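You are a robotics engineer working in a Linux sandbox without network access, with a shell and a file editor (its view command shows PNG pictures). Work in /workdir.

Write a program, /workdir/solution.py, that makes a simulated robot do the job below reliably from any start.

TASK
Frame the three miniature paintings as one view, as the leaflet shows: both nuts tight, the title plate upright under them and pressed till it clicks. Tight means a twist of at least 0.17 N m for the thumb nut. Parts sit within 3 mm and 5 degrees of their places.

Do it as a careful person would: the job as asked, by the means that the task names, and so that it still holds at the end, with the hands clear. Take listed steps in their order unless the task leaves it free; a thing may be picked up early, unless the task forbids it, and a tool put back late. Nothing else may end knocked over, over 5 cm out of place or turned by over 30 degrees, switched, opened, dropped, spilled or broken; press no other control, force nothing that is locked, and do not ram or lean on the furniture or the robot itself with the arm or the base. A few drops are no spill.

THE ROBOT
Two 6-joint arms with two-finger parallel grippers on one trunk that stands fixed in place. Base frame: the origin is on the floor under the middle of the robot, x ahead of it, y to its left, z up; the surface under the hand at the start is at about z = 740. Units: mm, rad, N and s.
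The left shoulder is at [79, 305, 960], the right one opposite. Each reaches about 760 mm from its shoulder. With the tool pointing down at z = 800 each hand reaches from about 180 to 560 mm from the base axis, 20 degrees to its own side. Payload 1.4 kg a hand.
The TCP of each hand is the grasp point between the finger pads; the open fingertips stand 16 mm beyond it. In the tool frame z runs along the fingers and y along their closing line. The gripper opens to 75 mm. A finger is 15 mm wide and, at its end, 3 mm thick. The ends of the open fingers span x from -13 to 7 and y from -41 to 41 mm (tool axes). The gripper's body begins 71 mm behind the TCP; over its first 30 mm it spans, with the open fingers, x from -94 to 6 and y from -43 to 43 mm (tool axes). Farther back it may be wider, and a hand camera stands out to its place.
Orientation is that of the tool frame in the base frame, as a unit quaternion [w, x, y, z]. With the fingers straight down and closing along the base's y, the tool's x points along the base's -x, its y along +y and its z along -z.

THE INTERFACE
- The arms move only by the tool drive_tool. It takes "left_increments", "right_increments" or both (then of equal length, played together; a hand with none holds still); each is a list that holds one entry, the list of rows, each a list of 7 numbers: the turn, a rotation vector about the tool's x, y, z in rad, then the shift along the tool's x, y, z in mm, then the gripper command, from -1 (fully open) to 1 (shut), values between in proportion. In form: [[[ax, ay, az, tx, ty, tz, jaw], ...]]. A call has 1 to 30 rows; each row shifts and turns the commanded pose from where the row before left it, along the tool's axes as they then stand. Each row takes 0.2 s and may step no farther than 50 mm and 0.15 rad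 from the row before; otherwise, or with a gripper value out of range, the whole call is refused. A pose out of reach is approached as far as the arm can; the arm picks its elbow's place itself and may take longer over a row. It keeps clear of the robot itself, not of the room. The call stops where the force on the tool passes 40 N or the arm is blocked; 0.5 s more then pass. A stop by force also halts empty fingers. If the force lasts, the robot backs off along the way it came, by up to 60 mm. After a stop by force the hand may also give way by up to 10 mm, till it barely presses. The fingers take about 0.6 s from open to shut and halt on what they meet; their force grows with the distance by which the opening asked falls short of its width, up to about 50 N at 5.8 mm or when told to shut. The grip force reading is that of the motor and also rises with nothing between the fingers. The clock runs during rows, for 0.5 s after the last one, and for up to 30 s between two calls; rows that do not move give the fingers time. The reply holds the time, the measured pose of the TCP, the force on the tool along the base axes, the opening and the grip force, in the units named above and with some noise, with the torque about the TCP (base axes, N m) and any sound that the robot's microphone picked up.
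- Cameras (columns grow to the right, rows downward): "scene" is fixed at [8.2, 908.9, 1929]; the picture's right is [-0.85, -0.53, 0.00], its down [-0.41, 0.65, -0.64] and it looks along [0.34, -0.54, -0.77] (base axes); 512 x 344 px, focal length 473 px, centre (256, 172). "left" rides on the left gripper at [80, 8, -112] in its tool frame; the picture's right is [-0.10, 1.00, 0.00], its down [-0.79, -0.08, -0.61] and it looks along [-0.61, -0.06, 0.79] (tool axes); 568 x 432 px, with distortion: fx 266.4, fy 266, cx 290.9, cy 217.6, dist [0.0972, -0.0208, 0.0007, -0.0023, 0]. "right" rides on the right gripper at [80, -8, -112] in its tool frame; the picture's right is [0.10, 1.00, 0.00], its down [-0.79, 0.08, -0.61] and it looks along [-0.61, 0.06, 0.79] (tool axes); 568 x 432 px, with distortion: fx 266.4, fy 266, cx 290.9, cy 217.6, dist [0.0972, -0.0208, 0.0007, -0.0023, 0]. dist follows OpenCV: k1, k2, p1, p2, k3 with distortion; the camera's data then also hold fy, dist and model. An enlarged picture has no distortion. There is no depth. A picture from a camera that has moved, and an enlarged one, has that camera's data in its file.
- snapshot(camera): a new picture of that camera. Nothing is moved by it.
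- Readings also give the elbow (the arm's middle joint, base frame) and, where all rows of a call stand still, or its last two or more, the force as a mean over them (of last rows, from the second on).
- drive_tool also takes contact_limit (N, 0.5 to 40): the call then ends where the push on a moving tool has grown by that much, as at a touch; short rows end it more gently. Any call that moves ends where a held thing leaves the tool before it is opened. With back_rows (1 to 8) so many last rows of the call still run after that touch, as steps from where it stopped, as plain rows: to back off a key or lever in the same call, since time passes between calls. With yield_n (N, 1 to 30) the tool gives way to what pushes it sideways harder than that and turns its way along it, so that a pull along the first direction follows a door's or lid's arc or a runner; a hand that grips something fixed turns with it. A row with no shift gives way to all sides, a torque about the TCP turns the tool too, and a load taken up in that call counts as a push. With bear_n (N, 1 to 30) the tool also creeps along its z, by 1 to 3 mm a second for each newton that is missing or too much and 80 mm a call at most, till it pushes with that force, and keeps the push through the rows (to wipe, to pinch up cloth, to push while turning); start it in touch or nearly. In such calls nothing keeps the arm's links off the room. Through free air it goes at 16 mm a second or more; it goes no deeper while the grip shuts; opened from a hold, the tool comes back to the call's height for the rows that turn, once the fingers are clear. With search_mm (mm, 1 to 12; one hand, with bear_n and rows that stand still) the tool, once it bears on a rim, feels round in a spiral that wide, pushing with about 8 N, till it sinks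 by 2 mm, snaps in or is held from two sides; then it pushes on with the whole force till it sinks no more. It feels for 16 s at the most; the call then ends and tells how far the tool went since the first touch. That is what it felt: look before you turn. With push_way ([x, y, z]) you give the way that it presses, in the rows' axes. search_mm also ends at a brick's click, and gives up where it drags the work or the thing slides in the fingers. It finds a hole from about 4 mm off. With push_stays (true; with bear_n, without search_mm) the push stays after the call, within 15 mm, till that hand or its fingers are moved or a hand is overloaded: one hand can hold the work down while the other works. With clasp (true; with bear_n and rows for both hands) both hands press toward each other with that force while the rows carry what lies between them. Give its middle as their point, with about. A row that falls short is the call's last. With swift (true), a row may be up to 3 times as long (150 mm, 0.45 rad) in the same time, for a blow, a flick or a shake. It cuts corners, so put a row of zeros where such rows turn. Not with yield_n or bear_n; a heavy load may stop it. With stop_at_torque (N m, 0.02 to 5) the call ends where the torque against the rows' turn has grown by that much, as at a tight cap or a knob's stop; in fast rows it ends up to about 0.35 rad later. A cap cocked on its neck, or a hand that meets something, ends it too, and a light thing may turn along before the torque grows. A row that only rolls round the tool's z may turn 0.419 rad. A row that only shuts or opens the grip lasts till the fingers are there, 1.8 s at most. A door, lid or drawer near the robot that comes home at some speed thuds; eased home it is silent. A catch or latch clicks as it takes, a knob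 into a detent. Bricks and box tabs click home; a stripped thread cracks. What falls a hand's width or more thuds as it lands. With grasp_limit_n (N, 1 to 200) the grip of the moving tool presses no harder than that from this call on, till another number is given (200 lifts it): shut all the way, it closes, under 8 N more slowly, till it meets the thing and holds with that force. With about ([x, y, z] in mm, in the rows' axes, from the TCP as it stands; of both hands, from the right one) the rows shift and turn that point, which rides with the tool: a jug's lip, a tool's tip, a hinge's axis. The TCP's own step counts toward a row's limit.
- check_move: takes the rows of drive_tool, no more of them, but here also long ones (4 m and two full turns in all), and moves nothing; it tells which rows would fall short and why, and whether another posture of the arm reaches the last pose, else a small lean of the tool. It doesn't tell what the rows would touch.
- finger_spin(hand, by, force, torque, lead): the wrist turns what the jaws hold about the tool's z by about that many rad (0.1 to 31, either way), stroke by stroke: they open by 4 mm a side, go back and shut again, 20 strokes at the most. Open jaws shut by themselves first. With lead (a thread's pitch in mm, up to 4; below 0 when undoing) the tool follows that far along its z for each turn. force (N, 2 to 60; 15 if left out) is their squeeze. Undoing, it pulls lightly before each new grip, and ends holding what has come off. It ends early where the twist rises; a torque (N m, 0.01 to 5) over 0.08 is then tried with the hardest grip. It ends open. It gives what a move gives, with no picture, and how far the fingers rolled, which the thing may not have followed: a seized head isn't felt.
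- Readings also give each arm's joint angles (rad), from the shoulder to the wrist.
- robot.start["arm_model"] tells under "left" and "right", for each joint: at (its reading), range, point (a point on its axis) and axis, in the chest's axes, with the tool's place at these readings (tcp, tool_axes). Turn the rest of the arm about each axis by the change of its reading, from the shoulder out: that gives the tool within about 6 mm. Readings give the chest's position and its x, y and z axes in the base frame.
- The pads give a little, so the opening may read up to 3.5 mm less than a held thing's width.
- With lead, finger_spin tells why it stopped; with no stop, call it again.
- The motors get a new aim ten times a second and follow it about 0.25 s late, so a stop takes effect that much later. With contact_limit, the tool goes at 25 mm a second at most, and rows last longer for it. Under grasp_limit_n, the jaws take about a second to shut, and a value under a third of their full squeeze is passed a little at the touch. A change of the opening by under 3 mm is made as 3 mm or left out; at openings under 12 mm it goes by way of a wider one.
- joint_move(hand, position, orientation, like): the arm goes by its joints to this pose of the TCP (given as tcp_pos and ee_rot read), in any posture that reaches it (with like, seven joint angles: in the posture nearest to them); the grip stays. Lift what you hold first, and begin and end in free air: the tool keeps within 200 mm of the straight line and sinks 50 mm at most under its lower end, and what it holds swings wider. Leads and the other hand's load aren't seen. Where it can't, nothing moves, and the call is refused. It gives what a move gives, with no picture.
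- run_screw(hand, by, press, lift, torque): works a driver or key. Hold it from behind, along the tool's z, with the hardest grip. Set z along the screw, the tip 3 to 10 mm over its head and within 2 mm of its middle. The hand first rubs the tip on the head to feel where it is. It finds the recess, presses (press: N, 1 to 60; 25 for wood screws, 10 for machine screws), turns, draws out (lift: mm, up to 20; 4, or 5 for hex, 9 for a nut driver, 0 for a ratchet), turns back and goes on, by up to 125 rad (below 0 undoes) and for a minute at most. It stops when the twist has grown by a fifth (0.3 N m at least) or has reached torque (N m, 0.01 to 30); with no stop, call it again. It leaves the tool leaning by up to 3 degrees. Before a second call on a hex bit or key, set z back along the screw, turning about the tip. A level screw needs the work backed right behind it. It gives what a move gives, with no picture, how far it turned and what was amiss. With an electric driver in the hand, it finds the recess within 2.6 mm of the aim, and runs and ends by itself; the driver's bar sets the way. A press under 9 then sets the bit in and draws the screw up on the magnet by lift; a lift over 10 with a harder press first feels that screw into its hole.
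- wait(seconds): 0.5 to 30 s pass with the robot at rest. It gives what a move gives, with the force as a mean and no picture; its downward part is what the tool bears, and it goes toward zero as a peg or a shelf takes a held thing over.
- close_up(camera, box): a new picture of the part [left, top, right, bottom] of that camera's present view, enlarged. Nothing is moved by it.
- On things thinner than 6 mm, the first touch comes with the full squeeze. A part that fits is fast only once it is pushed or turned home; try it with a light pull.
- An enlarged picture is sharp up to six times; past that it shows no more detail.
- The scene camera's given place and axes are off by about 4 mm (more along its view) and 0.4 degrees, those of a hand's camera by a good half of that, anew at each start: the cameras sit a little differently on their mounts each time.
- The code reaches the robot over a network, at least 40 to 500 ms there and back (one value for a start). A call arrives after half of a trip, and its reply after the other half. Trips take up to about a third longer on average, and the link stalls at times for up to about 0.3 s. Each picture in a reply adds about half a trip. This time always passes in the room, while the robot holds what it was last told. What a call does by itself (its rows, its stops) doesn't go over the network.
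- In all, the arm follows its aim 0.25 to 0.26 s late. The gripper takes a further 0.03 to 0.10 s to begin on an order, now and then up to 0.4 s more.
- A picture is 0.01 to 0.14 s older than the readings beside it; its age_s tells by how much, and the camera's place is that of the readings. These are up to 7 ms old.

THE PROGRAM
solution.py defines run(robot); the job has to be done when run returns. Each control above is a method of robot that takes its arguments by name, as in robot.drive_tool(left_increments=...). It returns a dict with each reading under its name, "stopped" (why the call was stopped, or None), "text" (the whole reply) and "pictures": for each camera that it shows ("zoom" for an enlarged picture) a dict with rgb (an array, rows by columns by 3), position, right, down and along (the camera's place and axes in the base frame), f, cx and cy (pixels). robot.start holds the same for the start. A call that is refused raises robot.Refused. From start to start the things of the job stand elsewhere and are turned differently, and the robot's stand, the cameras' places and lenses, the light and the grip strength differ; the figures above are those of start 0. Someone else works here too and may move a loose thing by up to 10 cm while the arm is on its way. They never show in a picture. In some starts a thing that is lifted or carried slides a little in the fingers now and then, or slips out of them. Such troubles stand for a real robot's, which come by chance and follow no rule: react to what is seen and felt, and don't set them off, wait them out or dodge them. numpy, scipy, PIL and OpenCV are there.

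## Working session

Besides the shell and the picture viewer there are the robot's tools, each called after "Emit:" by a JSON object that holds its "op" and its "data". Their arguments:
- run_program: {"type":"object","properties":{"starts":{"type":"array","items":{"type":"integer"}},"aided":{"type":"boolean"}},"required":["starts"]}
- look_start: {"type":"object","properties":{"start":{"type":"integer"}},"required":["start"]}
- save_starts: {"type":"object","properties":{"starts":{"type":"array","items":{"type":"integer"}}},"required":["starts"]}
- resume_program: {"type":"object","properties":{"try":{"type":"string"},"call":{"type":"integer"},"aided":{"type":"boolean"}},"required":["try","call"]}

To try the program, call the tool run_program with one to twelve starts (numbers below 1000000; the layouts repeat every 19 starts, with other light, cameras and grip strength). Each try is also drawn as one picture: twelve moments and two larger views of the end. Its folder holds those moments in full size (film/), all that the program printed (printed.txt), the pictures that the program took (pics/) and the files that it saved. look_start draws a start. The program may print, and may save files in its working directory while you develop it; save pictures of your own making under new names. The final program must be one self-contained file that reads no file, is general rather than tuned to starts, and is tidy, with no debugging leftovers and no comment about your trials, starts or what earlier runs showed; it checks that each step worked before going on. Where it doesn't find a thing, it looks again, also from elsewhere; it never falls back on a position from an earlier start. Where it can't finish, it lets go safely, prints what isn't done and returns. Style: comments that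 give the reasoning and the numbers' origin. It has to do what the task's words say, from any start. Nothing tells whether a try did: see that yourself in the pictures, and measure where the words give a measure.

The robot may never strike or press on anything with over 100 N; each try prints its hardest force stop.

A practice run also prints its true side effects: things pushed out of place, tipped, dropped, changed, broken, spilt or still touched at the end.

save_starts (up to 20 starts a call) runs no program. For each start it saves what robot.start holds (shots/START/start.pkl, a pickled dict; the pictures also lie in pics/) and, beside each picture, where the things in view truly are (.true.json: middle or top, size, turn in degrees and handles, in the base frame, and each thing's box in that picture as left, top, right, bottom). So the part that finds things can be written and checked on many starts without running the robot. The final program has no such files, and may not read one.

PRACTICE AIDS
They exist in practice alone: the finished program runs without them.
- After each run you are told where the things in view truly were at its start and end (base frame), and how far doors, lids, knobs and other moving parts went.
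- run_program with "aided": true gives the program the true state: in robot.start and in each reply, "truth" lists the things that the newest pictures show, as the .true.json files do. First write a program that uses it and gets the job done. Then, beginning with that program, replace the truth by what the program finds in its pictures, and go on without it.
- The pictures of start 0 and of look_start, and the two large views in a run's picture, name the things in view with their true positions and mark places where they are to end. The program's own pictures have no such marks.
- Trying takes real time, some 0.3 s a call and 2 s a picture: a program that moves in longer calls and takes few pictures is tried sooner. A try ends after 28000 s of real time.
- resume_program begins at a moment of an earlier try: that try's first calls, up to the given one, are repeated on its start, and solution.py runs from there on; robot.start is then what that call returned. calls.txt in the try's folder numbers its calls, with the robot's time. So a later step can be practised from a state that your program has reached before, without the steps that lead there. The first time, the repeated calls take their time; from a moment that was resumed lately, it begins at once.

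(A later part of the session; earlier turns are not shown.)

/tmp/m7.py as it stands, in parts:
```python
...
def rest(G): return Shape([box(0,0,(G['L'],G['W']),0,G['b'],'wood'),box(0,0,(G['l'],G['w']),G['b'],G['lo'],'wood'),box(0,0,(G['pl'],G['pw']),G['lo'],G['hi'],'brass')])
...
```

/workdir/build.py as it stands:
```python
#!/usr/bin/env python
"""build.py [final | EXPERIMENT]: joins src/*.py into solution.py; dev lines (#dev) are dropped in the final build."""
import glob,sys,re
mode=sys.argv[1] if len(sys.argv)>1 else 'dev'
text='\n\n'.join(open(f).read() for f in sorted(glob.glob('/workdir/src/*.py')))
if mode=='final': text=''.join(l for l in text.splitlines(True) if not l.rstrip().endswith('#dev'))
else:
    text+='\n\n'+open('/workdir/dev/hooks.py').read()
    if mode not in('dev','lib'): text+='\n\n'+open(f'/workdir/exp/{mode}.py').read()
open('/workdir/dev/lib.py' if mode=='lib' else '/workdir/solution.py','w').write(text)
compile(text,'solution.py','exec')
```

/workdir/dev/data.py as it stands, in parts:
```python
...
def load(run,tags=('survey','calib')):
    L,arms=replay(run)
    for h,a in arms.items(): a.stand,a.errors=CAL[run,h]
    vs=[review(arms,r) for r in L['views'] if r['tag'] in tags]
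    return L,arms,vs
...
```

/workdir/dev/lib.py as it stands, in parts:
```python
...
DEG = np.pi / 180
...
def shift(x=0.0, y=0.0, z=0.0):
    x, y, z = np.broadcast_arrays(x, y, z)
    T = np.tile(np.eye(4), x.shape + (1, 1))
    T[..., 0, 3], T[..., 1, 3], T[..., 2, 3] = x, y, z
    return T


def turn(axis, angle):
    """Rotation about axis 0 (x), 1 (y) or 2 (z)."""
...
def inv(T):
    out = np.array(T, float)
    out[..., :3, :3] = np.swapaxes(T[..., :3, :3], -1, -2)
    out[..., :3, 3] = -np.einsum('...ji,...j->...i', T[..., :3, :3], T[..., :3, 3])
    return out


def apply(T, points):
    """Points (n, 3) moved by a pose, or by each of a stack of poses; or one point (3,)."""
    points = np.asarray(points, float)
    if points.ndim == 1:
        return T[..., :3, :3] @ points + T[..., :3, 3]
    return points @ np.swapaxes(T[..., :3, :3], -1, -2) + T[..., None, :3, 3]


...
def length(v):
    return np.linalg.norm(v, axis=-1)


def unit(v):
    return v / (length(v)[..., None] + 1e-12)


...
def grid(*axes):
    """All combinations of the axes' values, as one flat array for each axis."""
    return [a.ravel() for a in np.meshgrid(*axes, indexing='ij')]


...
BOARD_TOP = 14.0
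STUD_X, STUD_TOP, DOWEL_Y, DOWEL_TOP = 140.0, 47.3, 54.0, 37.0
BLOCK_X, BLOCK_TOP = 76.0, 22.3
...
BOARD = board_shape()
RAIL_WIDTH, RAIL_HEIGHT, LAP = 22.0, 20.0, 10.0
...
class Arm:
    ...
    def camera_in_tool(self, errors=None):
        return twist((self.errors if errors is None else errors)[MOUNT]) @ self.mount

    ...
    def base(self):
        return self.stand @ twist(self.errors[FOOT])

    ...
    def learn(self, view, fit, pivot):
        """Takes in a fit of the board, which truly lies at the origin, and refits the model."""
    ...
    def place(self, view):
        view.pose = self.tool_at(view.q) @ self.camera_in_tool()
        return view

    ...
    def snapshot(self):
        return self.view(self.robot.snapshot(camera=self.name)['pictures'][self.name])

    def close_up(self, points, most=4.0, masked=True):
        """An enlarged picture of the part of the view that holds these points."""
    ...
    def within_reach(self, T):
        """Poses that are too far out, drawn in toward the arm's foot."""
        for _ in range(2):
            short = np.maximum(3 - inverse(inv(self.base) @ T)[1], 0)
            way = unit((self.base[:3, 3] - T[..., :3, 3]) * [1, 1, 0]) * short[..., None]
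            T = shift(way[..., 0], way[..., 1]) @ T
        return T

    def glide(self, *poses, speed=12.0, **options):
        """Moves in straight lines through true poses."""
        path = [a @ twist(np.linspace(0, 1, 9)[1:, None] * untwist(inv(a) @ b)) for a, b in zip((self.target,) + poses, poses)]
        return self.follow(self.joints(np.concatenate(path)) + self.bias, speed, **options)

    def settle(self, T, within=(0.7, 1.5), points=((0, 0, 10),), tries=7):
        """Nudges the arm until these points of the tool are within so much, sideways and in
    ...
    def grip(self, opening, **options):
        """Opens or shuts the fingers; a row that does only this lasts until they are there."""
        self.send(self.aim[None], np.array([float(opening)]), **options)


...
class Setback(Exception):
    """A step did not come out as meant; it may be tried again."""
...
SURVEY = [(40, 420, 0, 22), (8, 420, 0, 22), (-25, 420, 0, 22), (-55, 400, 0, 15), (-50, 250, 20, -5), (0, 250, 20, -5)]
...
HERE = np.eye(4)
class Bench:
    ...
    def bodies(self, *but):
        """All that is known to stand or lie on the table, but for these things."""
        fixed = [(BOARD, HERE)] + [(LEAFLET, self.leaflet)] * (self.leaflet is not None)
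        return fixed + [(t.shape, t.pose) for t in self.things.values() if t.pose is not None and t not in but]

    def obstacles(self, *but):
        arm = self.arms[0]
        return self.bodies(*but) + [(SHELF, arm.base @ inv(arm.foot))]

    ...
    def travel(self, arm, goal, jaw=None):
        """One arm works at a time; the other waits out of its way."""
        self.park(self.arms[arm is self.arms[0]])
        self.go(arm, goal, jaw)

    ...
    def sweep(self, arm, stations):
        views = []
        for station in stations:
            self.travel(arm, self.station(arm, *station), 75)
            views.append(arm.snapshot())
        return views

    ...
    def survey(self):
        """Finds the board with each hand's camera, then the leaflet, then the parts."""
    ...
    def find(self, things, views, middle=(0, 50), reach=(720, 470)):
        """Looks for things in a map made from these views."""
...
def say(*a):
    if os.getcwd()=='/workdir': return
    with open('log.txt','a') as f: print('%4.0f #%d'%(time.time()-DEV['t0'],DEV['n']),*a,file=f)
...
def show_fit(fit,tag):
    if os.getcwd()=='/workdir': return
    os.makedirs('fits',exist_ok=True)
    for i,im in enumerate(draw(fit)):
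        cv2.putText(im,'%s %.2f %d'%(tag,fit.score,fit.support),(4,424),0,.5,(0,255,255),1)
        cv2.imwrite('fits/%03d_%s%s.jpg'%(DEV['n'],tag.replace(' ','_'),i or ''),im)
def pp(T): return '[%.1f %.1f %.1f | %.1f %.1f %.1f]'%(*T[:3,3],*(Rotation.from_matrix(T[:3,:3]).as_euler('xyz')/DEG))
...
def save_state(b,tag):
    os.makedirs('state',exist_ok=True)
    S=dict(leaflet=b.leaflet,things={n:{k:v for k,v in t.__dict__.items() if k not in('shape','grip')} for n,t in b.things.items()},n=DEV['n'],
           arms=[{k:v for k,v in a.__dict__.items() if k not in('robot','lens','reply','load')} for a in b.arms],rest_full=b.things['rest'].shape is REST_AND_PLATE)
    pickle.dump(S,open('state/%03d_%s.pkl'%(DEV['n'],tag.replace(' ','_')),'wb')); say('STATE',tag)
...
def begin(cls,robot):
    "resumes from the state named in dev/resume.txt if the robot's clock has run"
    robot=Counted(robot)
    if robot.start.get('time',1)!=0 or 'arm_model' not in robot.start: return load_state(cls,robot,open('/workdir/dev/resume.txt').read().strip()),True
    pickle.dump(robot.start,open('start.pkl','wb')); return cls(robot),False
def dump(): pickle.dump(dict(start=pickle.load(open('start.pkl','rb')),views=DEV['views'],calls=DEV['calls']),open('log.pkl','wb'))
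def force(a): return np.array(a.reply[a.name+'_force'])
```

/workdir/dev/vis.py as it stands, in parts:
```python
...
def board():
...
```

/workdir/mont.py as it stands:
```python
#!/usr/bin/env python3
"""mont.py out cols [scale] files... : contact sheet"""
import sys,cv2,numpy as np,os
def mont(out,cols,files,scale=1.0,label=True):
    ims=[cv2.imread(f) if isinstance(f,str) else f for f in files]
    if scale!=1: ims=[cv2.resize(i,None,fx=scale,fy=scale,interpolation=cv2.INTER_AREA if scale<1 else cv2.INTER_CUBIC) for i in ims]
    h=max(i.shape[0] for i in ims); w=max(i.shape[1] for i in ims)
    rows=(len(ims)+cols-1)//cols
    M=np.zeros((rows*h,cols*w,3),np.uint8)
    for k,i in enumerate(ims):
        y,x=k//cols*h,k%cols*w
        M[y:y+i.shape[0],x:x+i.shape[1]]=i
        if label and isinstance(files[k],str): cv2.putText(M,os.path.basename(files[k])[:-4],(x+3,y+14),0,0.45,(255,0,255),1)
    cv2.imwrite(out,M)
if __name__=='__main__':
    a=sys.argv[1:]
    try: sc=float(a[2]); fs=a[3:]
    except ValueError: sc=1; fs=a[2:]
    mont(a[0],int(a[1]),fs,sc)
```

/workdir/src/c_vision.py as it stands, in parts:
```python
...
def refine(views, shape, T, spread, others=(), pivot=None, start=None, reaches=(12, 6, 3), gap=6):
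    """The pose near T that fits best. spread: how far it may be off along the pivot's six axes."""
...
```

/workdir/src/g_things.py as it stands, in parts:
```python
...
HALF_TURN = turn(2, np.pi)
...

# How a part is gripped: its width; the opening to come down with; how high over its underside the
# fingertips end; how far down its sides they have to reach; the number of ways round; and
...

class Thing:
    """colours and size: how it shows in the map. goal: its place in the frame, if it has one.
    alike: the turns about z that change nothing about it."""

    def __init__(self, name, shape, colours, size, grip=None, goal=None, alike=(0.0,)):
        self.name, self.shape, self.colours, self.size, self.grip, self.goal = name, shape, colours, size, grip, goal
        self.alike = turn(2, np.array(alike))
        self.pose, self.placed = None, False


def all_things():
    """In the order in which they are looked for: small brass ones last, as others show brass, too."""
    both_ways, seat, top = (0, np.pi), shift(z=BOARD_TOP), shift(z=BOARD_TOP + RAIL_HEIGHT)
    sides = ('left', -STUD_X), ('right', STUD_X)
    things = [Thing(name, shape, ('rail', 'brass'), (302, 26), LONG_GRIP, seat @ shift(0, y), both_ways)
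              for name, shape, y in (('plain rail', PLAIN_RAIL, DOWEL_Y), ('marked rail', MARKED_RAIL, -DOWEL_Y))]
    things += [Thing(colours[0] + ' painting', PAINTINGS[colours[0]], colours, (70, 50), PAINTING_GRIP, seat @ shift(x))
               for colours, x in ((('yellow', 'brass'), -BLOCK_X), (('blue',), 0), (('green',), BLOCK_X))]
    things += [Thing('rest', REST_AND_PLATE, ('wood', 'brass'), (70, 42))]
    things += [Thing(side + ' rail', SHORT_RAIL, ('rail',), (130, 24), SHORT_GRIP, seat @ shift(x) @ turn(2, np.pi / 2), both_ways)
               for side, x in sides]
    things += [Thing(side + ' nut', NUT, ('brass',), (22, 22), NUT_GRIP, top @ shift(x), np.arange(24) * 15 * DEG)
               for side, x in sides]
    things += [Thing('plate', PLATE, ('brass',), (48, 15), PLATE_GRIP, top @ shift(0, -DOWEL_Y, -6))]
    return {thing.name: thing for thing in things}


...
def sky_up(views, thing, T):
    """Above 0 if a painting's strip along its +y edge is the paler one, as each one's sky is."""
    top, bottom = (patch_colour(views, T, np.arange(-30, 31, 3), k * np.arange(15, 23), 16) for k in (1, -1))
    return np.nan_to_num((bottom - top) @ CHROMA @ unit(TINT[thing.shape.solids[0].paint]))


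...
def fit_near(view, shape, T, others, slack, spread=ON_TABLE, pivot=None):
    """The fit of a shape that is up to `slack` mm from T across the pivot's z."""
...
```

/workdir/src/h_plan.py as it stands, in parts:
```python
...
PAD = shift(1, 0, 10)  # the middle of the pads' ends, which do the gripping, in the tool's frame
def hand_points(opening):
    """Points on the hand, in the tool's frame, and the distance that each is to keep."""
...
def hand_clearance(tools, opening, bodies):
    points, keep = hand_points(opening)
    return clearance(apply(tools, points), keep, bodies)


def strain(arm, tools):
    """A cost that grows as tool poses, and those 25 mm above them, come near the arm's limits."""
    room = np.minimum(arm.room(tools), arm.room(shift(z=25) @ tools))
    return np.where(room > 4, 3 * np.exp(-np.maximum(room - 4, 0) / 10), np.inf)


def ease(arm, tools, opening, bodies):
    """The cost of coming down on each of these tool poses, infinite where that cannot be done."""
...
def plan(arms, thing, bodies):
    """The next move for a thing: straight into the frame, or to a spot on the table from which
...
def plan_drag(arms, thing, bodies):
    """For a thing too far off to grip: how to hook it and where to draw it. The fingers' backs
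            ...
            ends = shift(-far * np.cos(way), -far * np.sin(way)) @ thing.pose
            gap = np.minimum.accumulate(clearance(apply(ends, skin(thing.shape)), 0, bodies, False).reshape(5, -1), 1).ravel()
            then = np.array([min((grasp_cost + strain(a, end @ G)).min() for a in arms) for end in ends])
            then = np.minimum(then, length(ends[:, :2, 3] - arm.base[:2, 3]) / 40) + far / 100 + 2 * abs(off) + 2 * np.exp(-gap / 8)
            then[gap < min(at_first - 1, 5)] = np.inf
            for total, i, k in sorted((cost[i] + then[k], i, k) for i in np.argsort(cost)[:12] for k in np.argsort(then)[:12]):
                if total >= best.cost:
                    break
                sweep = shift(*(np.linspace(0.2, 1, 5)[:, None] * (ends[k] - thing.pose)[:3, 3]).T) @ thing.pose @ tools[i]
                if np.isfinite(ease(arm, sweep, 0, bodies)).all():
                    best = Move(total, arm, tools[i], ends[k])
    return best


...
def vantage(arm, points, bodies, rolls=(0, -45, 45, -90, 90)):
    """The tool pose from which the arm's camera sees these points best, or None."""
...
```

```bash
cd /workdir && for s in 2 4 5 1; do grep "board 0\|misfit" runs/014_start$s/log.txt | cut -c1-110; grep -A40 DRAG runs/014_start$s/log.txt | grep -v "route\|TEXT\|settle"| cut -c1-150; done; ./mont.py v/m.png 3 0.9 $(for s in 2 4 1; do ls runs/014_start$s/pics/*_{left,right}.png | sort | tail -2; ls runs/014_start$s/fits/* | tail -1; done)
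```

```text
  77 #29 board 0.79 3 [541.1 -90.1 732.8 | -0.9 0.1 -89.5]
  79 #29 board 0.79 5 [525.1 -103.6 733.5 | -1.1 0.2 -90.0]
 106 #35 misfit [1.83 1.81 1.92 1.48 1.18 1.1  0.69 1.04]
 136 #42 misfit [1.54 0.97 1.47 1.62 2.48 1.75]
 158 #42 DRAG marked rail [379.3 232.8 -1.1 | 0.1 -0.1 176.7] cost 6.539285840538758
 158 #42 right [370.0 71.1 -1.1 | 0.1 -0.1 176.7] tilt 65 [-13.17  85.92  40.16 -10.28 -19.08 -88.41] 14.108016316013675
 183 #45 look marked rail 0.53 120 [-2.1 0.8 -3.5 | 0.2 0.3 -0.3]
 189 #47 press 0 [2.54 0.26 3.15] [-13.5   3.9   3.5]
 191 #48 press -10 [ 1.52  2.3  -1.67] [ 2.6 -0.6 -0.1]
 193 #49 press -20 [ 0.59  6.26 -3.48] [-1.9  0.5  2.2]
 200 #51 drag 0.25 [ 0.61  9.35 -2.53] [ 3.9 -0.4 -1.1]
 205 #52 drag 0.5 [ 0.28 10.39 -1.19] [2.1 0.2 1.7]
 214 #53 drag 1 [ 2.2  12.55  1.19] [ 2.5 -0.6  0. ]
 224 #57 look marked rail 0.57 107 [-0.7 -14.5 1.6 | -0.3 -0.1 -0.9]
 225 #57 DRAG blue painting [146.3 169.9 -1.3 | 0.0 0.0 -155.6] cost 16.70734775534294
 225 #57 right [158.7 142.6 -1.3 | 0.0 0.0 -155.6] tilt 50 [10.98 71.02 63.45 -4.93 -4.46 81.51] 48.58003902399577
 238 #59 look blue painting 0.60 94 [-0.6 1.0 -2.7 | 1.3 0.1 -0.4]
 242 #61 press 0 [ 1.14 -1.04  2.03] [-1.9 -1.7  2.4]
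 245 #62 press -10 [-0.45  2.03 -1.11] [-2.   0.2  2. ]
 248 #63 press -20 [-1.7   6.91 -2.92] [-2.7 -0.7  3. ]
 252 #65 drag 0.25 [-2.46 10.4  -2.3 ] [4.1 1.2 1. ]
 253 #66 drag 0.5 [-2.62 12.44 -0.09] [5.3 0.6 0.2]
 257 #67 drag 1 [-3.99 11.9  -0.84] [3.3 1.8 0.7]
 267 #71 look blue painting 0.61 60 [0.7 -4.7 1.0 | 0.0 0.2 0.5]
  76 #29 board 0.47 0 [550.0 -220.0 740.0 | 0.0 0.0 -90.0]
  77 #29 board 0.17 0 [572.5 -495.0 740.0 | 0.0 0.0 -82.0]
  77 #29 board 0.16 0 [797.5 -227.5 740.0 | 0.0 0.0 -94.0]
  78 #29 board 0.79 2 [524.4 -203.8 737.2 | -0.7 0.3 -90.0]
 105 #35 misfit [3.24 2.22 3.47 3.37 0.82]
 134 #42 board 0.51 3 [513.4 -200.8 739.7 | -0.4 0.3 -88.8]
 134 #42 misfit [1.42 1.56 2.03]
 158 #42 DRAG marked rail [360.8 223.0 -0.5 | 0.1 -0.0 163.6] cost 22.165584430987213
 158 #42 right [315.1 67.6 -0.5 | 0.1 -0.0 163.6] tilt 65 [-16.26  90.49  30.65  -6.93  15.02  80.36] 5.811532636511458
 188 #45 look marked rail 0.60 154 [0.7 -4.9 -1.0 | 0.1 0.1 0.4]
 193 #47 press 0 [1.02 1.45 3.91] [-0.5 -1.   1.3]
 197 #48 press -10 [ 1.64  2.88 -2.66] [-0.7 -0.3  0.7]
 201 #49 press -20 [ 1.72  3.66 -2.78] [ 0.1 -0.6  2. ]
 208 #51 drag 0.25 [ 2.89  8.44 -0.  ] [ 6.6 -2.  -1.9]
 214 #52 drag 0.5 [3.51 9.98 0.79] [ 5.1 -2.   0.8]
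 222 #53 drag 1 [ 4.55 12.41  1.52] [ 3.3 -0.8 -0.6]
 231 #57 look marked rail 0.05 11 [4.3 -14.5 4.6 | -0.1 -0.1 -4.6]
  78 #29 board 0.78 3 [540.2 -90.9 734.7 | -0.6 -0.0 -89.2]
  79 #29 board 0.80 5 [528.4 -105.7 735.6 | -1.0 0.0 -90.3]
 106 #35 misfit [1.76 1.73 1.9  1.78 2.05 0.97 1.16 1.41]
 136 #42 misfit [1.01 0.46 0.9  1.26 1.76 2.91]
 162 #42 DRAG right nut [-439.7 217.8 -0.6 | -0.0 0.0 0.4] cost 3.0909069149364665
 162 #42 left [-436.4 163.9 -0.6 | -0.0 0.0 0.4] tilt 60 [ -0.62  80.49  52.51 -11.96   1.22 -89.75] 29.21668688413547
 187 #44 look right nut 0.72 65 [-3.5 1.7 0.4 | 0.8 -0.5 -1.7]
 192 #46 press 0 [ 0.36 -0.49 -0.47] [-2.4  0.2  0.2]
 194 #47 press -10 [ 0.39  2.1  -2.9 ] [-2.6  0.   2.8]
 198 #48 press -20 [ 0.44  6.56 -3.92] [-2.  -0.1  3.4]
 202 #50 drag 0.25 [-0.51  9.52 -2.41] [ 4.7 -0.1 -0.1]
 206 #51 drag 0.5 [-0.43 10.72 -1.49] [2.9 1.2 1. ]
 210 #52 drag 1 [-0.8  10.01 -1.47] [ 3.7 -0.3  0.6]
 221 #56 look right nut 0.83 38 [-1.3 9.0 0.0 | 0.1 -0.1 -0.2]
  71 #29 board 0.88 3 [475.4 -149.5 735.3 | -0.4 0.0 -89.9]
  72 #29 board 0.87 5 [474.1 -149.7 736.2 | -0.9 0.1 -89.9]
  99 #35 misfit [1.23 1.25 0.83 1.14 1.4  2.93 2.31 0.7 ]
 129 #42 misfit [0.9  1.16 1.14 0.79 1.31 2.4 ]
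 153 #42 DRAG right rail [-337.3 305.7 -1.4 | -0.1 0.1 25.4] cost 5.693190478058396
 153 #42 left [-314.5 181.7 -1.4 | -0.1 0.1 25.4] tilt 55 [-3.72 78.58 49.84 -4.37 11.21 96.23] 25.73130640546401
 176 #44 look right rail 0.67 143 [-4.0 -0.9 -1.5 | 0.5 0.5 0.5]
 182 #47 press 0 [ 0.63  0.17 -1.48] [-2.5 -0.3  1.9]
 184 #48 press -10 [ 0.44  2.51 -3.53] [-3.9  0.7  1.3]
 187 #49 press -20 [ 0.75  7.34 -3.53] [-2.  -0.1  2.2]
 192 #51 drag 0.25 [-3.79  7.7  -9.63] [ 3.3 -0.1  0.3]
 195 #52 drag 0.5 [-2.98  9.2  -9.5 ] [2.7 0.4 0.2]
 201 #53 drag 1 [-3.48  9.19 -7.31] [2.7 0.9 1.8]
 210 #57 look right rail 0.07 12 [2.3 20.2 1.1 | -0.0 -0.1 3.7]
```

```bash
cd /workdir && python - <<'E'
s=open('src/g_things.py').read()
a=s.index('# How a part is gripped'); b=s.index('class Thing:')
s=s[:a]+'''# How a part is handled: its width; the opening to come down with; how high over its underside the
# fingertips end; how far down its sides they have to reach; the number of ways round; places
# along its x, the best first, counted away from the camera; how far over its seat it meets
# what guides it; and the x of the points that have to be right for that.
Grip = namedtuple('Grip', 'width open floor bite spins spots final_spots entry guides')
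PAINTING_GRIP = Grip(50, 62, 4, 5, 2, (0, -12, 12, -22, 22), (0, -12, 12), BLOCK_TOP - BOARD_TOP, (-25, 25))
# A long rail is put on with one of its holes in the camera's view, which ends 85 mm from the pads.
LONG_GRIP = Grip(22, 34, 4, 5, 2, (0, -30, 30, -60, 60, -90, 90, -115, 115), (-70, -85), DOWEL_TOP - BOARD_TOP, (-STUD_X, STUD_X))
SHORT_GRIP = Grip(22, 34, 4, 5, 2, (0, -18, 18, -34, 34, -52, 52), (0, -18, 18, -34), STUD_TOP - BOARD_TOP, (-30, 30))
NUT_GRIP = Grip(24, 36, 3.5, 4, 24, (0,), (0,), STUD_TOP - BOARD_TOP - RAIL_HEIGHT, (0,))
PLATE_GRIP = Grip(15, 27, 4.5, 2.5, 2, (0, -12, 12), (0, -8, 8), 6, (-17, 17))


'''+s[b:]
s=s.replace("NUT_GRIP, top @ shift(x), np.arange(24) * 15 * DEG)","NUT_GRIP, top @ shift(x), np.arange(12) * 30 * DEG)")
open('src/g_things.py','w').write(s)

s=open('src/h_plan.py').read()
s=s.replace('''                if np.isfinite(ease(arm, sweep, 0, bodies)).all():''','''                if np.isfinite(strain(arm, sweep)).all() and hand_clearance(sweep, 0, bodies).min() > 0:''')
s=s.replace('''sweep = shift(*(np.linspace(0.2, 1, 5)[:, None] *''','''sweep = shift(*(np.linspace(0.1, 1, 10)[:, None] *''')
open('src/h_plan.py','w').write(s)
E
cat > src/j_job.py <<'E'
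# ---------------------------------------------------------------------------------------------
# The job.

CARRY = STUD_TOP + 14  # the height of a load's underside on its way: over the studs, and no more
IN_HAND = [3, 3, 0.8, 0.02, 0.03, 0.12]  # how far a load may be off in the pads' plane, across it, and in turn


class Job(Bench):

    # ----- finding a thing again

    def seek(self, thing, around):
        """Looks for a thing that is not where it was thought: near a place first, then all over."""
        arms = sorted(self.arms, key=lambda arm: length(arm.base[:2, 3] - around[:2]))
        points = np.stack(grid(*[c + np.arange(-120, 121, 40) for c in around[:2]], [10]), -1)
        views = []
        for arm, rolls in (arms[0], (0, -45, 45)), (arms[0], (-90, -45)), (arms[0], (45, 90)):
            pose = vantage(arm, points, self.obstacles(), rolls)
            if pose is not None:
                self.travel(arm, pose, 75)
                views.append(arm.snapshot())
                self.find([thing], views, around[:2], (330, 330))
                if thing.pose is not None:
                    return
        for arm in arms:
            views += self.sweep(arm, SURVEY)
            self.find([thing], views)
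            if thing.pose is not None:
                return
        raise Setback('the %s was not found' % thing.name)

    def approach(self, arm, thing, grasp, opening):
        """Hovers over a thing and takes its pose anew. False if it is no longer there."""
        lowest = apply(thing.pose @ grasp, hand_points(opening)[0])[:, 2].min()
        height = apply(thing.pose, thing.shape.corners)[:, 2].max() + 22 - lowest
        self.travel(arm, arm.within_reach(shift(z=height) @ thing.pose @ grasp), opening)
        fit, view = self.look(arm, thing, 9)
        if fit.score < 0.3:
            around, thing.pose = apply(thing.pose, (0, 0, 0)), None
            self.seek(thing, around)
            return False
        thing.pose = fit.pose
        if thing.grip is PAINTING_GRIP and sky_up([view], thing, fit.pose) < -0.1:
            thing.pose = fit.pose @ HALF_TURN
            return False
        return True

    # ----- moving a thing over the table

    def drag(self, thing):
        move = plan_drag(self.arms, thing, self.obstacles(thing))
        arm, way = move.arm, None if move.arm is None else (move.to - thing.pose)[:3, 3]
        if arm is None:
            raise Setback('the %s is out of reach' % thing.name)
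        say('DRAG', thing.name, arm.name, '%.1f' % move.cost, way)  #dev
        if not self.approach(arm, thing, move.grasp, 0):
            return
        hook = thing.pose @ move.grasp
        arm.glide(shift(z=14) @ hook)
        arm.settle(shift(z=14) @ hook, (2, 4), tries=3)
        # The arm gives 6 mm to the newton out there. A shallow hook needs 3 N to hold, a deep one less.
        depth = apply(thing.pose, thing.shape.high)[2] - apply(hook, hand_points(0)[0])[:, 2].min()
        hook = shift(z=-np.clip(26 - 1.5 * depth, 10, 22)) @ hook
        arm.glide(hook, shift(*(way + 8 * unit(way))) @ hook, speed=8)
        arm.glide(shift(z=70) @ arm.target, speed=25)
        around, thing.pose = thing.pose[:3, 3] + way, None
        self.seek(thing, around)

    def holds(self, arm):
        """The pads give, so the opening reads up to 3.5 mm less than the width between them."""
        return arm.load is not None and arm.jaw < 1 and -5 < arm.opening - arm.load[0].grip.width < 4

    def pick(self, move, thing):
        arm = move.arm
        if not self.approach(arm, thing, move.grasp, thing.grip.open):
            return False
        pose = thing.pose @ move.grasp
        arm.glide(shift(z=thing.shape.high[2]) @ pose)
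        arm.settle(shift(z=thing.shape.high[2]) @ pose, (2, 9), tries=2)
        arm.glide(pose)
        arm.settle(pose, (1.5, 1.5), tries=4)
        arm.grip(0, grasp_limit_n=200)
        # The fingers centre the thing and square it; along and up, it sits as the hand came to rest.
        off = apply(inv(thing.pose) @ arm.pose @ PAD, (0, 0, 0)) - apply(move.grasp @ PAD, (0, 0, 0))
        arm.load = thing, shift(off[0], 0, off[2]) @ move.grasp
        say('gripped', thing.name, arm.opening, off)  #dev
        if not self.holds(arm):
            raise Setback('the fingers missed the %s' % thing.name)
        arm.glide(shift(z=25) @ pose, arm.within_reach(shift(z=max(CARRY - thing.pose[2, 3], 30)) @ pose), speed=20)
        return True

    def carry(self, arm, pose):
        if self.holds(arm):
            self.travel(arm, arm.within_reach(pose @ arm.load[1]))
        if not self.holds(arm):
            raise Setback('the %s slipped out' % arm.load[0].name)

    def release(self, arm, rise):
        thing, grasp = arm.load
        thing.pose, arm.load = arm.pose @ inv(grasp), None
        arm.grip(thing.grip.open)
        arm.glide(shift(z=20) @ arm.pose, arm.within_reach(shift(z=rise) @ arm.pose), speed=15)

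    def set_down(self, arm, pose):
        thing, grasp = arm.load
        self.carry(arm, shift(z=45) @ pose)
        arm.glide(shift(z=12) @ pose @ grasp, speed=15)
        arm.settle(shift(z=12) @ pose @ grasp, (3, 5), tries=1)
        arm.glide(shift(z=-7) @ pose @ grasp, speed=5)
        self.release(arm, 45)
        thing.pose = pose

    # ----- putting a thing in its place

    def sight(self, arm, thing):
        """One picture of a thing and the board around it. Returns the view, placed by the board."""
        pads = apply(arm.pose @ PAD, (0, 0, 0))
        spots = np.stack(grid(np.arange(-170, 171, 17), np.arange(-85, 86, 17), [BOARD_TOP]), -1)
        view = arm.close_up(np.vstack([spots[length(spots - pads) < 90], pads]), 2)
        if arm.load:
            thing.pose = arm.pose @ inv(arm.load[1])
        reaches = np.geomspace(8 * view.f / arm.lens.f, 3, 4).round()
        fit = refine([view], BOARD, HERE, [3] * 3 + [0.012] * 3, self.bodies()[1:], arm.pose, reaches=reaches)
        show_fit(fit, 'board')  #dev
        say('board %.2f %d' % (fit.score, fit.support), pp(inv(arm.pose) @ fit.pose @ arm.pose))  #dev
        camera = inv(fit.pose) @ view.pose
        if fit.score > 0.3 and fit.support > 25:
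            arm.learn(view, fit, arm.pose)
        else:
            camera = view.pose
        view.pose = camera
        view.tool = camera @ inv(arm.camera_in_tool())
        return view

    def measure(self, arm, goal):
        """Sees how the load lies in the fingers and over the board. Returns the pose, as the
        arm reckons it, at which the tool would have the load at its goal; and the load's pose."""
        thing, grasp = arm.load
        view = self.sight(arm, thing)
        fit = fit_near(view, thing.shape, view.tool @ inv(grasp), self.bodies(thing), 4, IN_HAND, view.tool @ PAD @ turn(0, np.pi / 2))
        show_fit(fit, 'held ' + thing.name)  #dev
        say('held %.2f %d' % (fit.score, fit.support), pp(grasp @ inv(view.tool) @ fit.pose), 'to goal', pp(inv(goal) @ fit.pose))  #dev
        if fit.score < 0.25:
            raise Setback('the %s was not seen in the fingers' % thing.name)
        arm.load, thing.pose = (thing, inv(fit.pose) @ view.tool), fit.pose
        return arm.pose @ inv(view.tool) @ goal @ arm.load[1], fit.pose

    def line_up(self, arm, goal, gap=3.0):
        """Brings the load to just over what guides it. Returns the tool's pose for the seat."""
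        thing = arm.load[0]
        guides = np.array([(x, 0, 0) for x in thing.grip.guides])
        for look in range(4):
            seat, pose = self.measure(arm, goal)
            off = apply(pose, guides) - apply(goal, guides)
            if look and length(off[:, :2]).max() < 0.6 + 0.2 * look and off[:, 2].max() < thing.grip.entry + gap + 3:
                break
            over = shift(z=thing.grip.entry + gap) @ seat
            arm.glide(shift(z=max(off[:, 2].min() - thing.grip.entry - gap, 0) / 2) @ over, over, speed=5)
            arm.settle(over, (0.7, 1.8), apply(inv(arm.load[1]), guides))
        return seat

    def lower(self, arm, goal):
        """Lowers the load onto its guides and down to its seat. True if it got there."""
        thing = arm.load[0]
        for attempt in range(5):
            seat = self.line_up(arm, goal)
            stop = arm.glide(shift(z=-8) @ seat, speed=4)
            if not self.holds(arm):
                raise Setback('the %s slipped out' % thing.name)
            say('lowered', pp(inv(goal) @ goal @ arm.load[1] @ inv(seat) @ arm.pose @ inv(arm.load[1]) @ inv(goal) @ goal), force(arm))  #dev
            heights = apply(inv(goal) @ self.measure(arm, goal)[1], [(x, 0, 0) for x in thing.grip.guides])[:, 2]
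            say('heights', heights)  #dev
            if heights.max() < thing.grip.entry - 5:
                return True
            arm.glide(shift(z=thing.grip.entry + 6) @ seat, speed=8)
        return False

    def seated(self, arm, thing, goal):
        """Looks whether a thing that was let go lies in its place."""
        thing.pose = goal
        view = self.sight(arm, thing)
        fit = fit_near(view, thing.shape, goal, self.bodies(thing), 3, [2, 2, 4, 0.06, 0.06, 0.03])
        show_fit(fit, 'seated ' + thing.name)  #dev
        say('SEATED', thing.name, '%.2f %d' % (fit.score, fit.support), pp(inv(goal) @ fit.pose))  #dev
        thing.pose = fit.pose
        return fit.score > 0.3 and length(apply(fit.pose, thing.shape.corners) - apply(goal, thing.shape.corners)).max() < 2.5

    def fetch(self, thing):
        """Gets a thing into a hand that can put it in, over its place. Returns the move."""
        for _ in range(10):
            if thing.pose is None:
                self.seek(thing, np.zeros(3))
            move = plan(self.arms, thing, self.obstacles(thing))
            say('PLAN', thing.name, move.arm and (move.arm.name, move.final, '%.1f' % move.cost, pp(move.grasp), pp(move.to)))  #dev
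            if move.arm is None:
                self.drag(thing)
            elif self.pick(move, thing):
                if move.final:
                    self.carry(move.arm, shift(z=max(thing.grip.entry + 14, CARRY - 12 - move.to[2, 3])) @ move.to)
                    return move
                self.set_down(move.arm, move.to)
        raise Setback('the %s could not be brought within reach' % thing.name)

    def put_in(self, thing):
        move = self.fetch(thing)
        if not self.lower(move.arm, move.to):
            raise Setback('the %s would not go on' % thing.name)
        self.release(move.arm, 40)
        if not self.seated(move.arm, thing, move.to):
            raise Setback('the %s does not lie right' % thing.name)
        thing.placed = True

    def pair_off(self, kind):
        """Of two like parts, the one lying more to the left goes to the left."""
        left, right = self.things['left ' + kind], self.things['right ' + kind]
        if left.pose is not None and right.pose is not None and left.pose[0, 3] > right.pose[0, 3]:
            left.pose, right.pose = right.pose, left.pose
E
cat > exp/frame.py <<'E'
def run(robot):
    b,resumed=begin(Job,robot)
    try:
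        if not resumed: b.survey(); b.pair_off('rail'); b.pair_off('nut'); save_state(b,'survey')
        for n in ['yellow painting','blue painting','green painting','plain rail','marked rail','left rail','right rail']:
            t=b.things[n]
            if t.placed: continue
            try: b.put_in(t)
            except Setback as e: say('SETBACK',e); print(e); return
            save_state(b,n)
    finally: dump()
E
./build.py frame
```

```text
(no output)
```

Emit:
{"op": "run_program", "data": {"starts": [1,6,15], "aided": true}}

```text
start 1: the program ran to its end; ended at 242 s after 191 calls; force stops 0; side effects: tr green is still touched; picture: runs/015_start1/film.png
truly, at the start (base frame, mm): miniature painting middle [496.0, 177.0, 748.0], turned 128.0 degrees; miniature painting middle [329.0, -387.0, 748.0], turned -122.0 degrees; miniature painting middle [286.0, 35.0, 748.0], turned 93.0 degrees; marked long frame rail middle [636.0, -600.0, 750.0], turned 165.0 degrees; long frame rail middle [581.0, 272.0, 750.0], turned 92.0 degrees; short frame rail middle [784.0, 187.0, 750.0], turned 116.0 degrees; short frame rail middle [702.0, -459.0, 750.0], turned -129.0 degrees; thumb nut middle [462.0, 382.0, 747.0], turned -116.0 degrees; thumb nut middle [563.0, 66.0, 747.0], turned -12.0 degrees; title plate middle [511.0, -467.0, 755.0], turned -85.0 degrees; backing board middle [480.0, -150.0, 767.0], turned -90.0 degrees; plate rest middle [511.0, -467.0, 748.0], turned -85.0 degrees; leaflet middle [786.0, -147.0, 873.0], turned -93.0 degrees
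truly, at the end (base frame, mm): miniature painting middle [480.0, -74.0, 763.0], turned -90.0 degrees; miniature painting middle [480.0, -150.0, 763.0], turned -90.0 degrees; miniature painting middle [479.0, -227.0, 777.0], turned -90.0 degrees; marked long frame rail middle [636.0, -600.0, 750.0], turned 165.0 degrees; long frame rail middle [581.0, 272.0, 750.0], turned 92.0 degrees; short frame rail middle [784.0, 187.0, 750.0], turned 116.0 degrees; short frame rail middle [702.0, -459.0, 750.0], turned -129.0 degrees; thumb nut middle [462.0, 382.0, 747.0], turned -116.0 degrees; title plate middle [511.0, -467.0, 755.0], turned -85.0 degrees; backing board middle [480.0, -150.0, 767.0], turned -90.0 degrees; plate rest middle [511.0, -467.0, 748.0], turned -85.0 degrees; leaflet middle [786.0, -147.0, 873.0], turned -93.0 degrees
the green painting would not go on

start 6: the program ran to its end; ended at 117 s after 53 calls; force stops 0; side effects: none; picture: runs/015_start6/film.png
truly, at the start (base frame, mm): miniature painting middle [297.0, 70.0, 748.0], turned 145.0 degrees; miniature painting middle [250.0, -362.0, 748.0], turned 68.0 degrees; miniature painting middle [612.0, 150.0, 748.0], turned 4.0 degrees; marked long frame rail middle [528.0, -493.0, 750.0], turned 87.0 degrees; long frame rail middle [694.0, 397.0, 750.0], turned -99.0 degrees; short frame rail middle [577.0, 326.0, 750.0], turned -80.0 degrees; short frame rail middle [617.0, -408.0, 750.0], turned -108.0 degrees; thumb nut middle [299.0, 359.0, 747.0], turned -127.0 degrees; thumb nut middle [339.0, 239.0, 747.0], turned -166.0 degrees; title plate middle [469.0, -352.0, 755.0], turned -94.0 degrees; backing board middle [480.0, -50.0, 767.0], turned -90.0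 degrees; plate rest middle [469.0, -352.0, 748.0], turned -94.0 degrees
truly, at the end (base frame, mm): miniature painting middle [297.0, 70.0, 748.0], turned 145.0 degrees; miniature painting middle [250.0, -362.0, 748.0], turned 68.0 degrees; miniature painting middle [612.0, 150.0, 748.0], turned 4.0 degrees; marked long frame rail middle [528.0, -493.0, 750.0], turned 87.0 degrees; long frame rail middle [694.0, 397.0, 750.0], turned -99.0 degrees; short frame rail middle [577.0, 326.0, 750.0], turned -80.0 degrees; short frame rail middle [617.0, -408.0, 750.0], turned -108.0 degrees; thumb nut middle [299.0, 359.0, 747.0], turned -127.0 degrees; thumb nut middle [339.0, 239.0, 747.0], turned -166.0 degrees; title plate middle [469.0, -352.0, 755.0], turned -94.0 degrees; backing board middle [480.0, -50.0, 767.0], turned -90.0 degrees
the fingers missed the yellow painting

start 15: the program ran to its end; ended at 196 s after 126 calls; force stops 0; side effects: none; picture: runs/015_start15/film.png
truly, at the start (base frame, mm): miniature painting middle [373.0, 78.0, 748.0], turned -53.0 degrees; miniature painting middle [518.0, -558.0, 748.0], turned -18.0 degrees; miniature painting middle [360.0, 210.0, 748.0], turned 71.0 degrees; marked long frame rail middle [596.0, -537.0, 750.0], turned -90.0 degrees; long frame rail middle [527.0, 268.0, 750.0], turned 90.0 degrees; short frame rail middle [250.0, 11.0, 750.0], turned -136.0 degrees; short frame rail middle [297.0, -461.0, 750.0], turned 146.0 degrees; thumb nut middle [461.0, 32.0, 747.0], turned -99.0 degrees; thumb nut middle [474.0, 211.0, 747.0], turned -16.0 degrees; title plate middle [473.0, -446.0, 755.0], turned -95.0 degrees; plate rest middle [473.0, -446.0, 748.0], turned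 -95.0 degrees; backing board middle [480.0, -200.0, 767.0], turned -90.0 degrees
truly, at the end (base frame, mm): miniature painting middle [481.0, -124.0, 763.0], turned -90.0 degrees; miniature painting middle [480.0, -200.0, 763.0], turned -90.0 degrees; miniature painting middle [480.0, -276.0, 763.0], turned -90.0 degrees; marked long frame rail middle [596.0, -537.0, 750.0], turned -90.0 degrees; long frame rail middle [527.0, 268.0, 750.0], turned 90.0 degrees; short frame rail middle [250.0, 11.0, 750.0], turned -136.0 degrees; short frame rail middle [297.0, -461.0, 750.0], turned 146.0 degrees; thumb nut middle [461.0, 32.0, 747.0], turned -99.0 degrees; thumb nut middle [474.0, 211.0, 747.0], turned -16.0 degrees; title plate middle [473.0, -446.0, 755.0], turned -95.0 degrees; backing board middle [481.0, -200.0, 767.0], turned -90.0 degrees; plate rest middle [473.0, -446.0, 748.0], turned -95.0 degrees; leaflet middle [766.0, -255.0, 873.0], turned -98.0 degrees
the green painting does not lie right
```

```bash
cd /workdir && ls && wc -l src/*.py dev/*.py exp/*.py && cat src/a_math.py src/b_kin.py
```

```text
build.py
dev
exp
mont.py
pics
py
runs
shots
solution.py
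src
start0
v
    83 src/a_math.py
    61 src/b_kin.py
   285 src/c_vision.py
    70 src/d_shapes.py
   200 src/e_arm.py
    90 src/f_table.py
   120 src/g_things.py
   228 src/h_plan.py
   165 src/i_bench.py
   217 src/j_job.py
    97 dev/base.py
    35 dev/c3.py
    29 dev/data.py
    23 dev/geom.py
    26 dev/geom2.py
    69 dev/hooks.py
  1388 dev/lib.py
    18 dev/util.py
   188 dev/vis.py
    29 exp/drag.py
    11 exp/frame.py
    21 exp/survey.py
  3453 total
import itertools
from collections import namedtuple

import cv2
import numpy as np
from scipy.spatial import ConvexHull
from scipy.spatial.transform import Rotation

# Units are mm, rad, N and s. Poses are 4x4 matrices; most helpers take stacks of them too.

DEG = np.pi / 180
UP = np.array([0.0, 0.0, 1.0])
DOWN = np.diag([-1.0, 1.0, -1.0, 1.0])  # the tool pointing down and closing along y


def shift(x=0.0, y=0.0, z=0.0):
    x, y, z = np.broadcast_arrays(x, y, z)
    T = np.tile(np.eye(4), x.shape + (1, 1))
    T[..., 0, 3], T[..., 1, 3], T[..., 2, 3] = x, y, z
    return T


def turn(axis, angle):
    """Rotation about axis 0 (x), 1 (y) or 2 (z)."""
    angle = np.asarray(angle, float)
    T = np.tile(np.eye(4), angle.shape + (1, 1))
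    i, j = (axis + 1) % 3, (axis + 2) % 3
    T[..., i, i] = T[..., j, j] = np.cos(angle)
    T[..., j, i] = np.sin(angle)
    T[..., i, j] = -np.sin(angle)
    return T


def inv(T):
    out = np.array(T, float)
    out[..., :3, :3] = np.swapaxes(T[..., :3, :3], -1, -2)
    out[..., :3, 3] = -np.einsum('...ji,...j->...i', T[..., :3, :3], T[..., :3, 3])
    return out


def apply(T, points):
    """Points (n, 3) moved by a pose, or by each of a stack of poses; or one point (3,)."""
    points = np.asarray(points, float)
    if points.ndim == 1:
        return T[..., :3, :3] @ points + T[..., :3, 3]
    return points @ np.swapaxes(T[..., :3, :3], -1, -2) + T[..., None, :3, 3]


def twist(d):
    """The pose of six numbers: a shift and a rotation vector."""
    d = np.asarray(d, float)
    T = shift(d[..., 0], d[..., 1], d[..., 2])
    T[..., :3, :3] = Rotation.from_rotvec(d[..., 3:]).as_matrix()
    return T


def untwist(T):
    return np.concatenate([T[..., :3, 3], Rotation.from_matrix(T[..., :3, :3]).as_rotvec()], -1)


def length(v):
    return np.linalg.norm(v, axis=-1)


def unit(v):
    return v / (length(v)[..., None] + 1e-12)


def wrap(angle):
    return (angle + np.pi) % (2 * np.pi) - np.pi


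def heading(T):
    return np.arctan2(T[..., 1, 0], T[..., 0, 0])


def tilt(T):
    return np.arccos(np.clip(T[..., 2, 2], -1, 1))


def grid(*axes):
    """All combinations of the axes' values, as one flat array for each axis."""
    return [a.ravel() for a in np.meshgrid(*axes, indexing='ij')]
# ---------------------------------------------------------------------------------------------
# The arm's geometry. Link lengths and joint ranges are those of robot.start['arm_model'].
# Joints: base turn, shoulder, elbow, wrist pitch, wrist swing, roll.

UPPER_ARM = 264.0
FOREARM, FOREARM_BEND = np.hypot(245.0, 60.0), np.arctan2(60.0, 245.0)
STRETCH = UPPER_ARM + FOREARM
JOINT_AXES = (2, 1, 1, 1, 0, 2)
JOINT_LOW = np.array([-2.5, -1.53, 0.04, -1.53, -1.53, -2.055])
JOINT_HIGH = np.array([2.5, 2.05, 3.05, 1.53, 1.53, 2.055])
LINKS = [np.eye(4), shift(20), shift(z=UPPER_ARM) @ turn(1, -np.pi / 2),
         shift(245, 0, 60) @ turn(1, -np.pi / 2), shift(z=-74), np.eye(4)]
FLANGE = shift(-44, 0, -166.3) @ DOWN
# Rough link masses (joint, centre, kg) of such an arm; they only give the sag its pattern.
MASSES = [(1, (0, 0, 132), 1.47), (2, (122, 0, 55), 0.98), (3, (0, 0, -55), 0.47),
          (4, (0, 0, -30), 0.4), (5, (-10, 0, -80), 0.8)]


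def joint_frames(q):
    frames, T = [], np.eye(4)
    for j in range(6):
        T = T @ LINKS[j] @ turn(JOINT_AXES[j], q[..., j])
        frames.append(T)
    return frames


def forward(q):
    """The tool's pose from the foot of the arm."""
    return joint_frames(q)[-1] @ FLANGE


def inverse(T):
    """Joint angles for tool poses from the foot of the arm, and the stretch left (mm)."""
    R = T[..., :3, :3]
    wrist = T[..., :3, 3] - 44 * R[..., 0] - 166.3 * R[..., 2]
    base = np.arctan2(wrist[..., 1], wrist[..., 0])
    local = turn(2, -base) @ T
    swing = np.arcsin(np.clip(local[..., 1, 2], -1, 1))
    pitch = np.arctan2(local[..., 0, 2], -local[..., 2, 2])
    roll = heading(turn(0, -swing) @ turn(1, pitch) @ local @ DOWN)
    out = length(wrist[..., :2]) - 20 - 74 * np.sin(pitch)
    up = wrist[..., 2] + 74 * np.cos(pitch)
    far = np.hypot(out, up)
    d = np.clip(far, 20, STRETCH - 1e-6)
    rise = np.arccos((UPPER_ARM ** 2 + d * d - FOREARM ** 2) / (2 * UPPER_ARM * d))
    bend = np.arccos((UPPER_ARM ** 2 + FOREARM ** 2 - d * d) / (2 * UPPER_ARM * FOREARM))
    shoulder = np.pi / 2 - np.arctan2(up, out) - rise
    elbow = np.pi - bend + FOREARM_BEND
    q = np.stack([base, shoulder, elbow, np.pi - pitch - shoulder - elbow, swing, roll], -1)
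    return q, STRETCH - far


def weight_torques(q):
    """The torque (N m) that the arm's own weight puts on each joint."""
    frames, torques = joint_frames(q), np.zeros(q.shape)
    for link, centre, mass in MASSES:
        place = apply(frames[link], centre)
        for j in range(1, link + 1):
            lever, axis = place - frames[j][..., :3, 3], frames[j][..., :3, JOINT_AXES[j]]
            torques[..., j] += 9.81e-3 * mass * (lever[..., 0] * axis[..., 1] - lever[..., 1] * axis[..., 0])
    return torques
```

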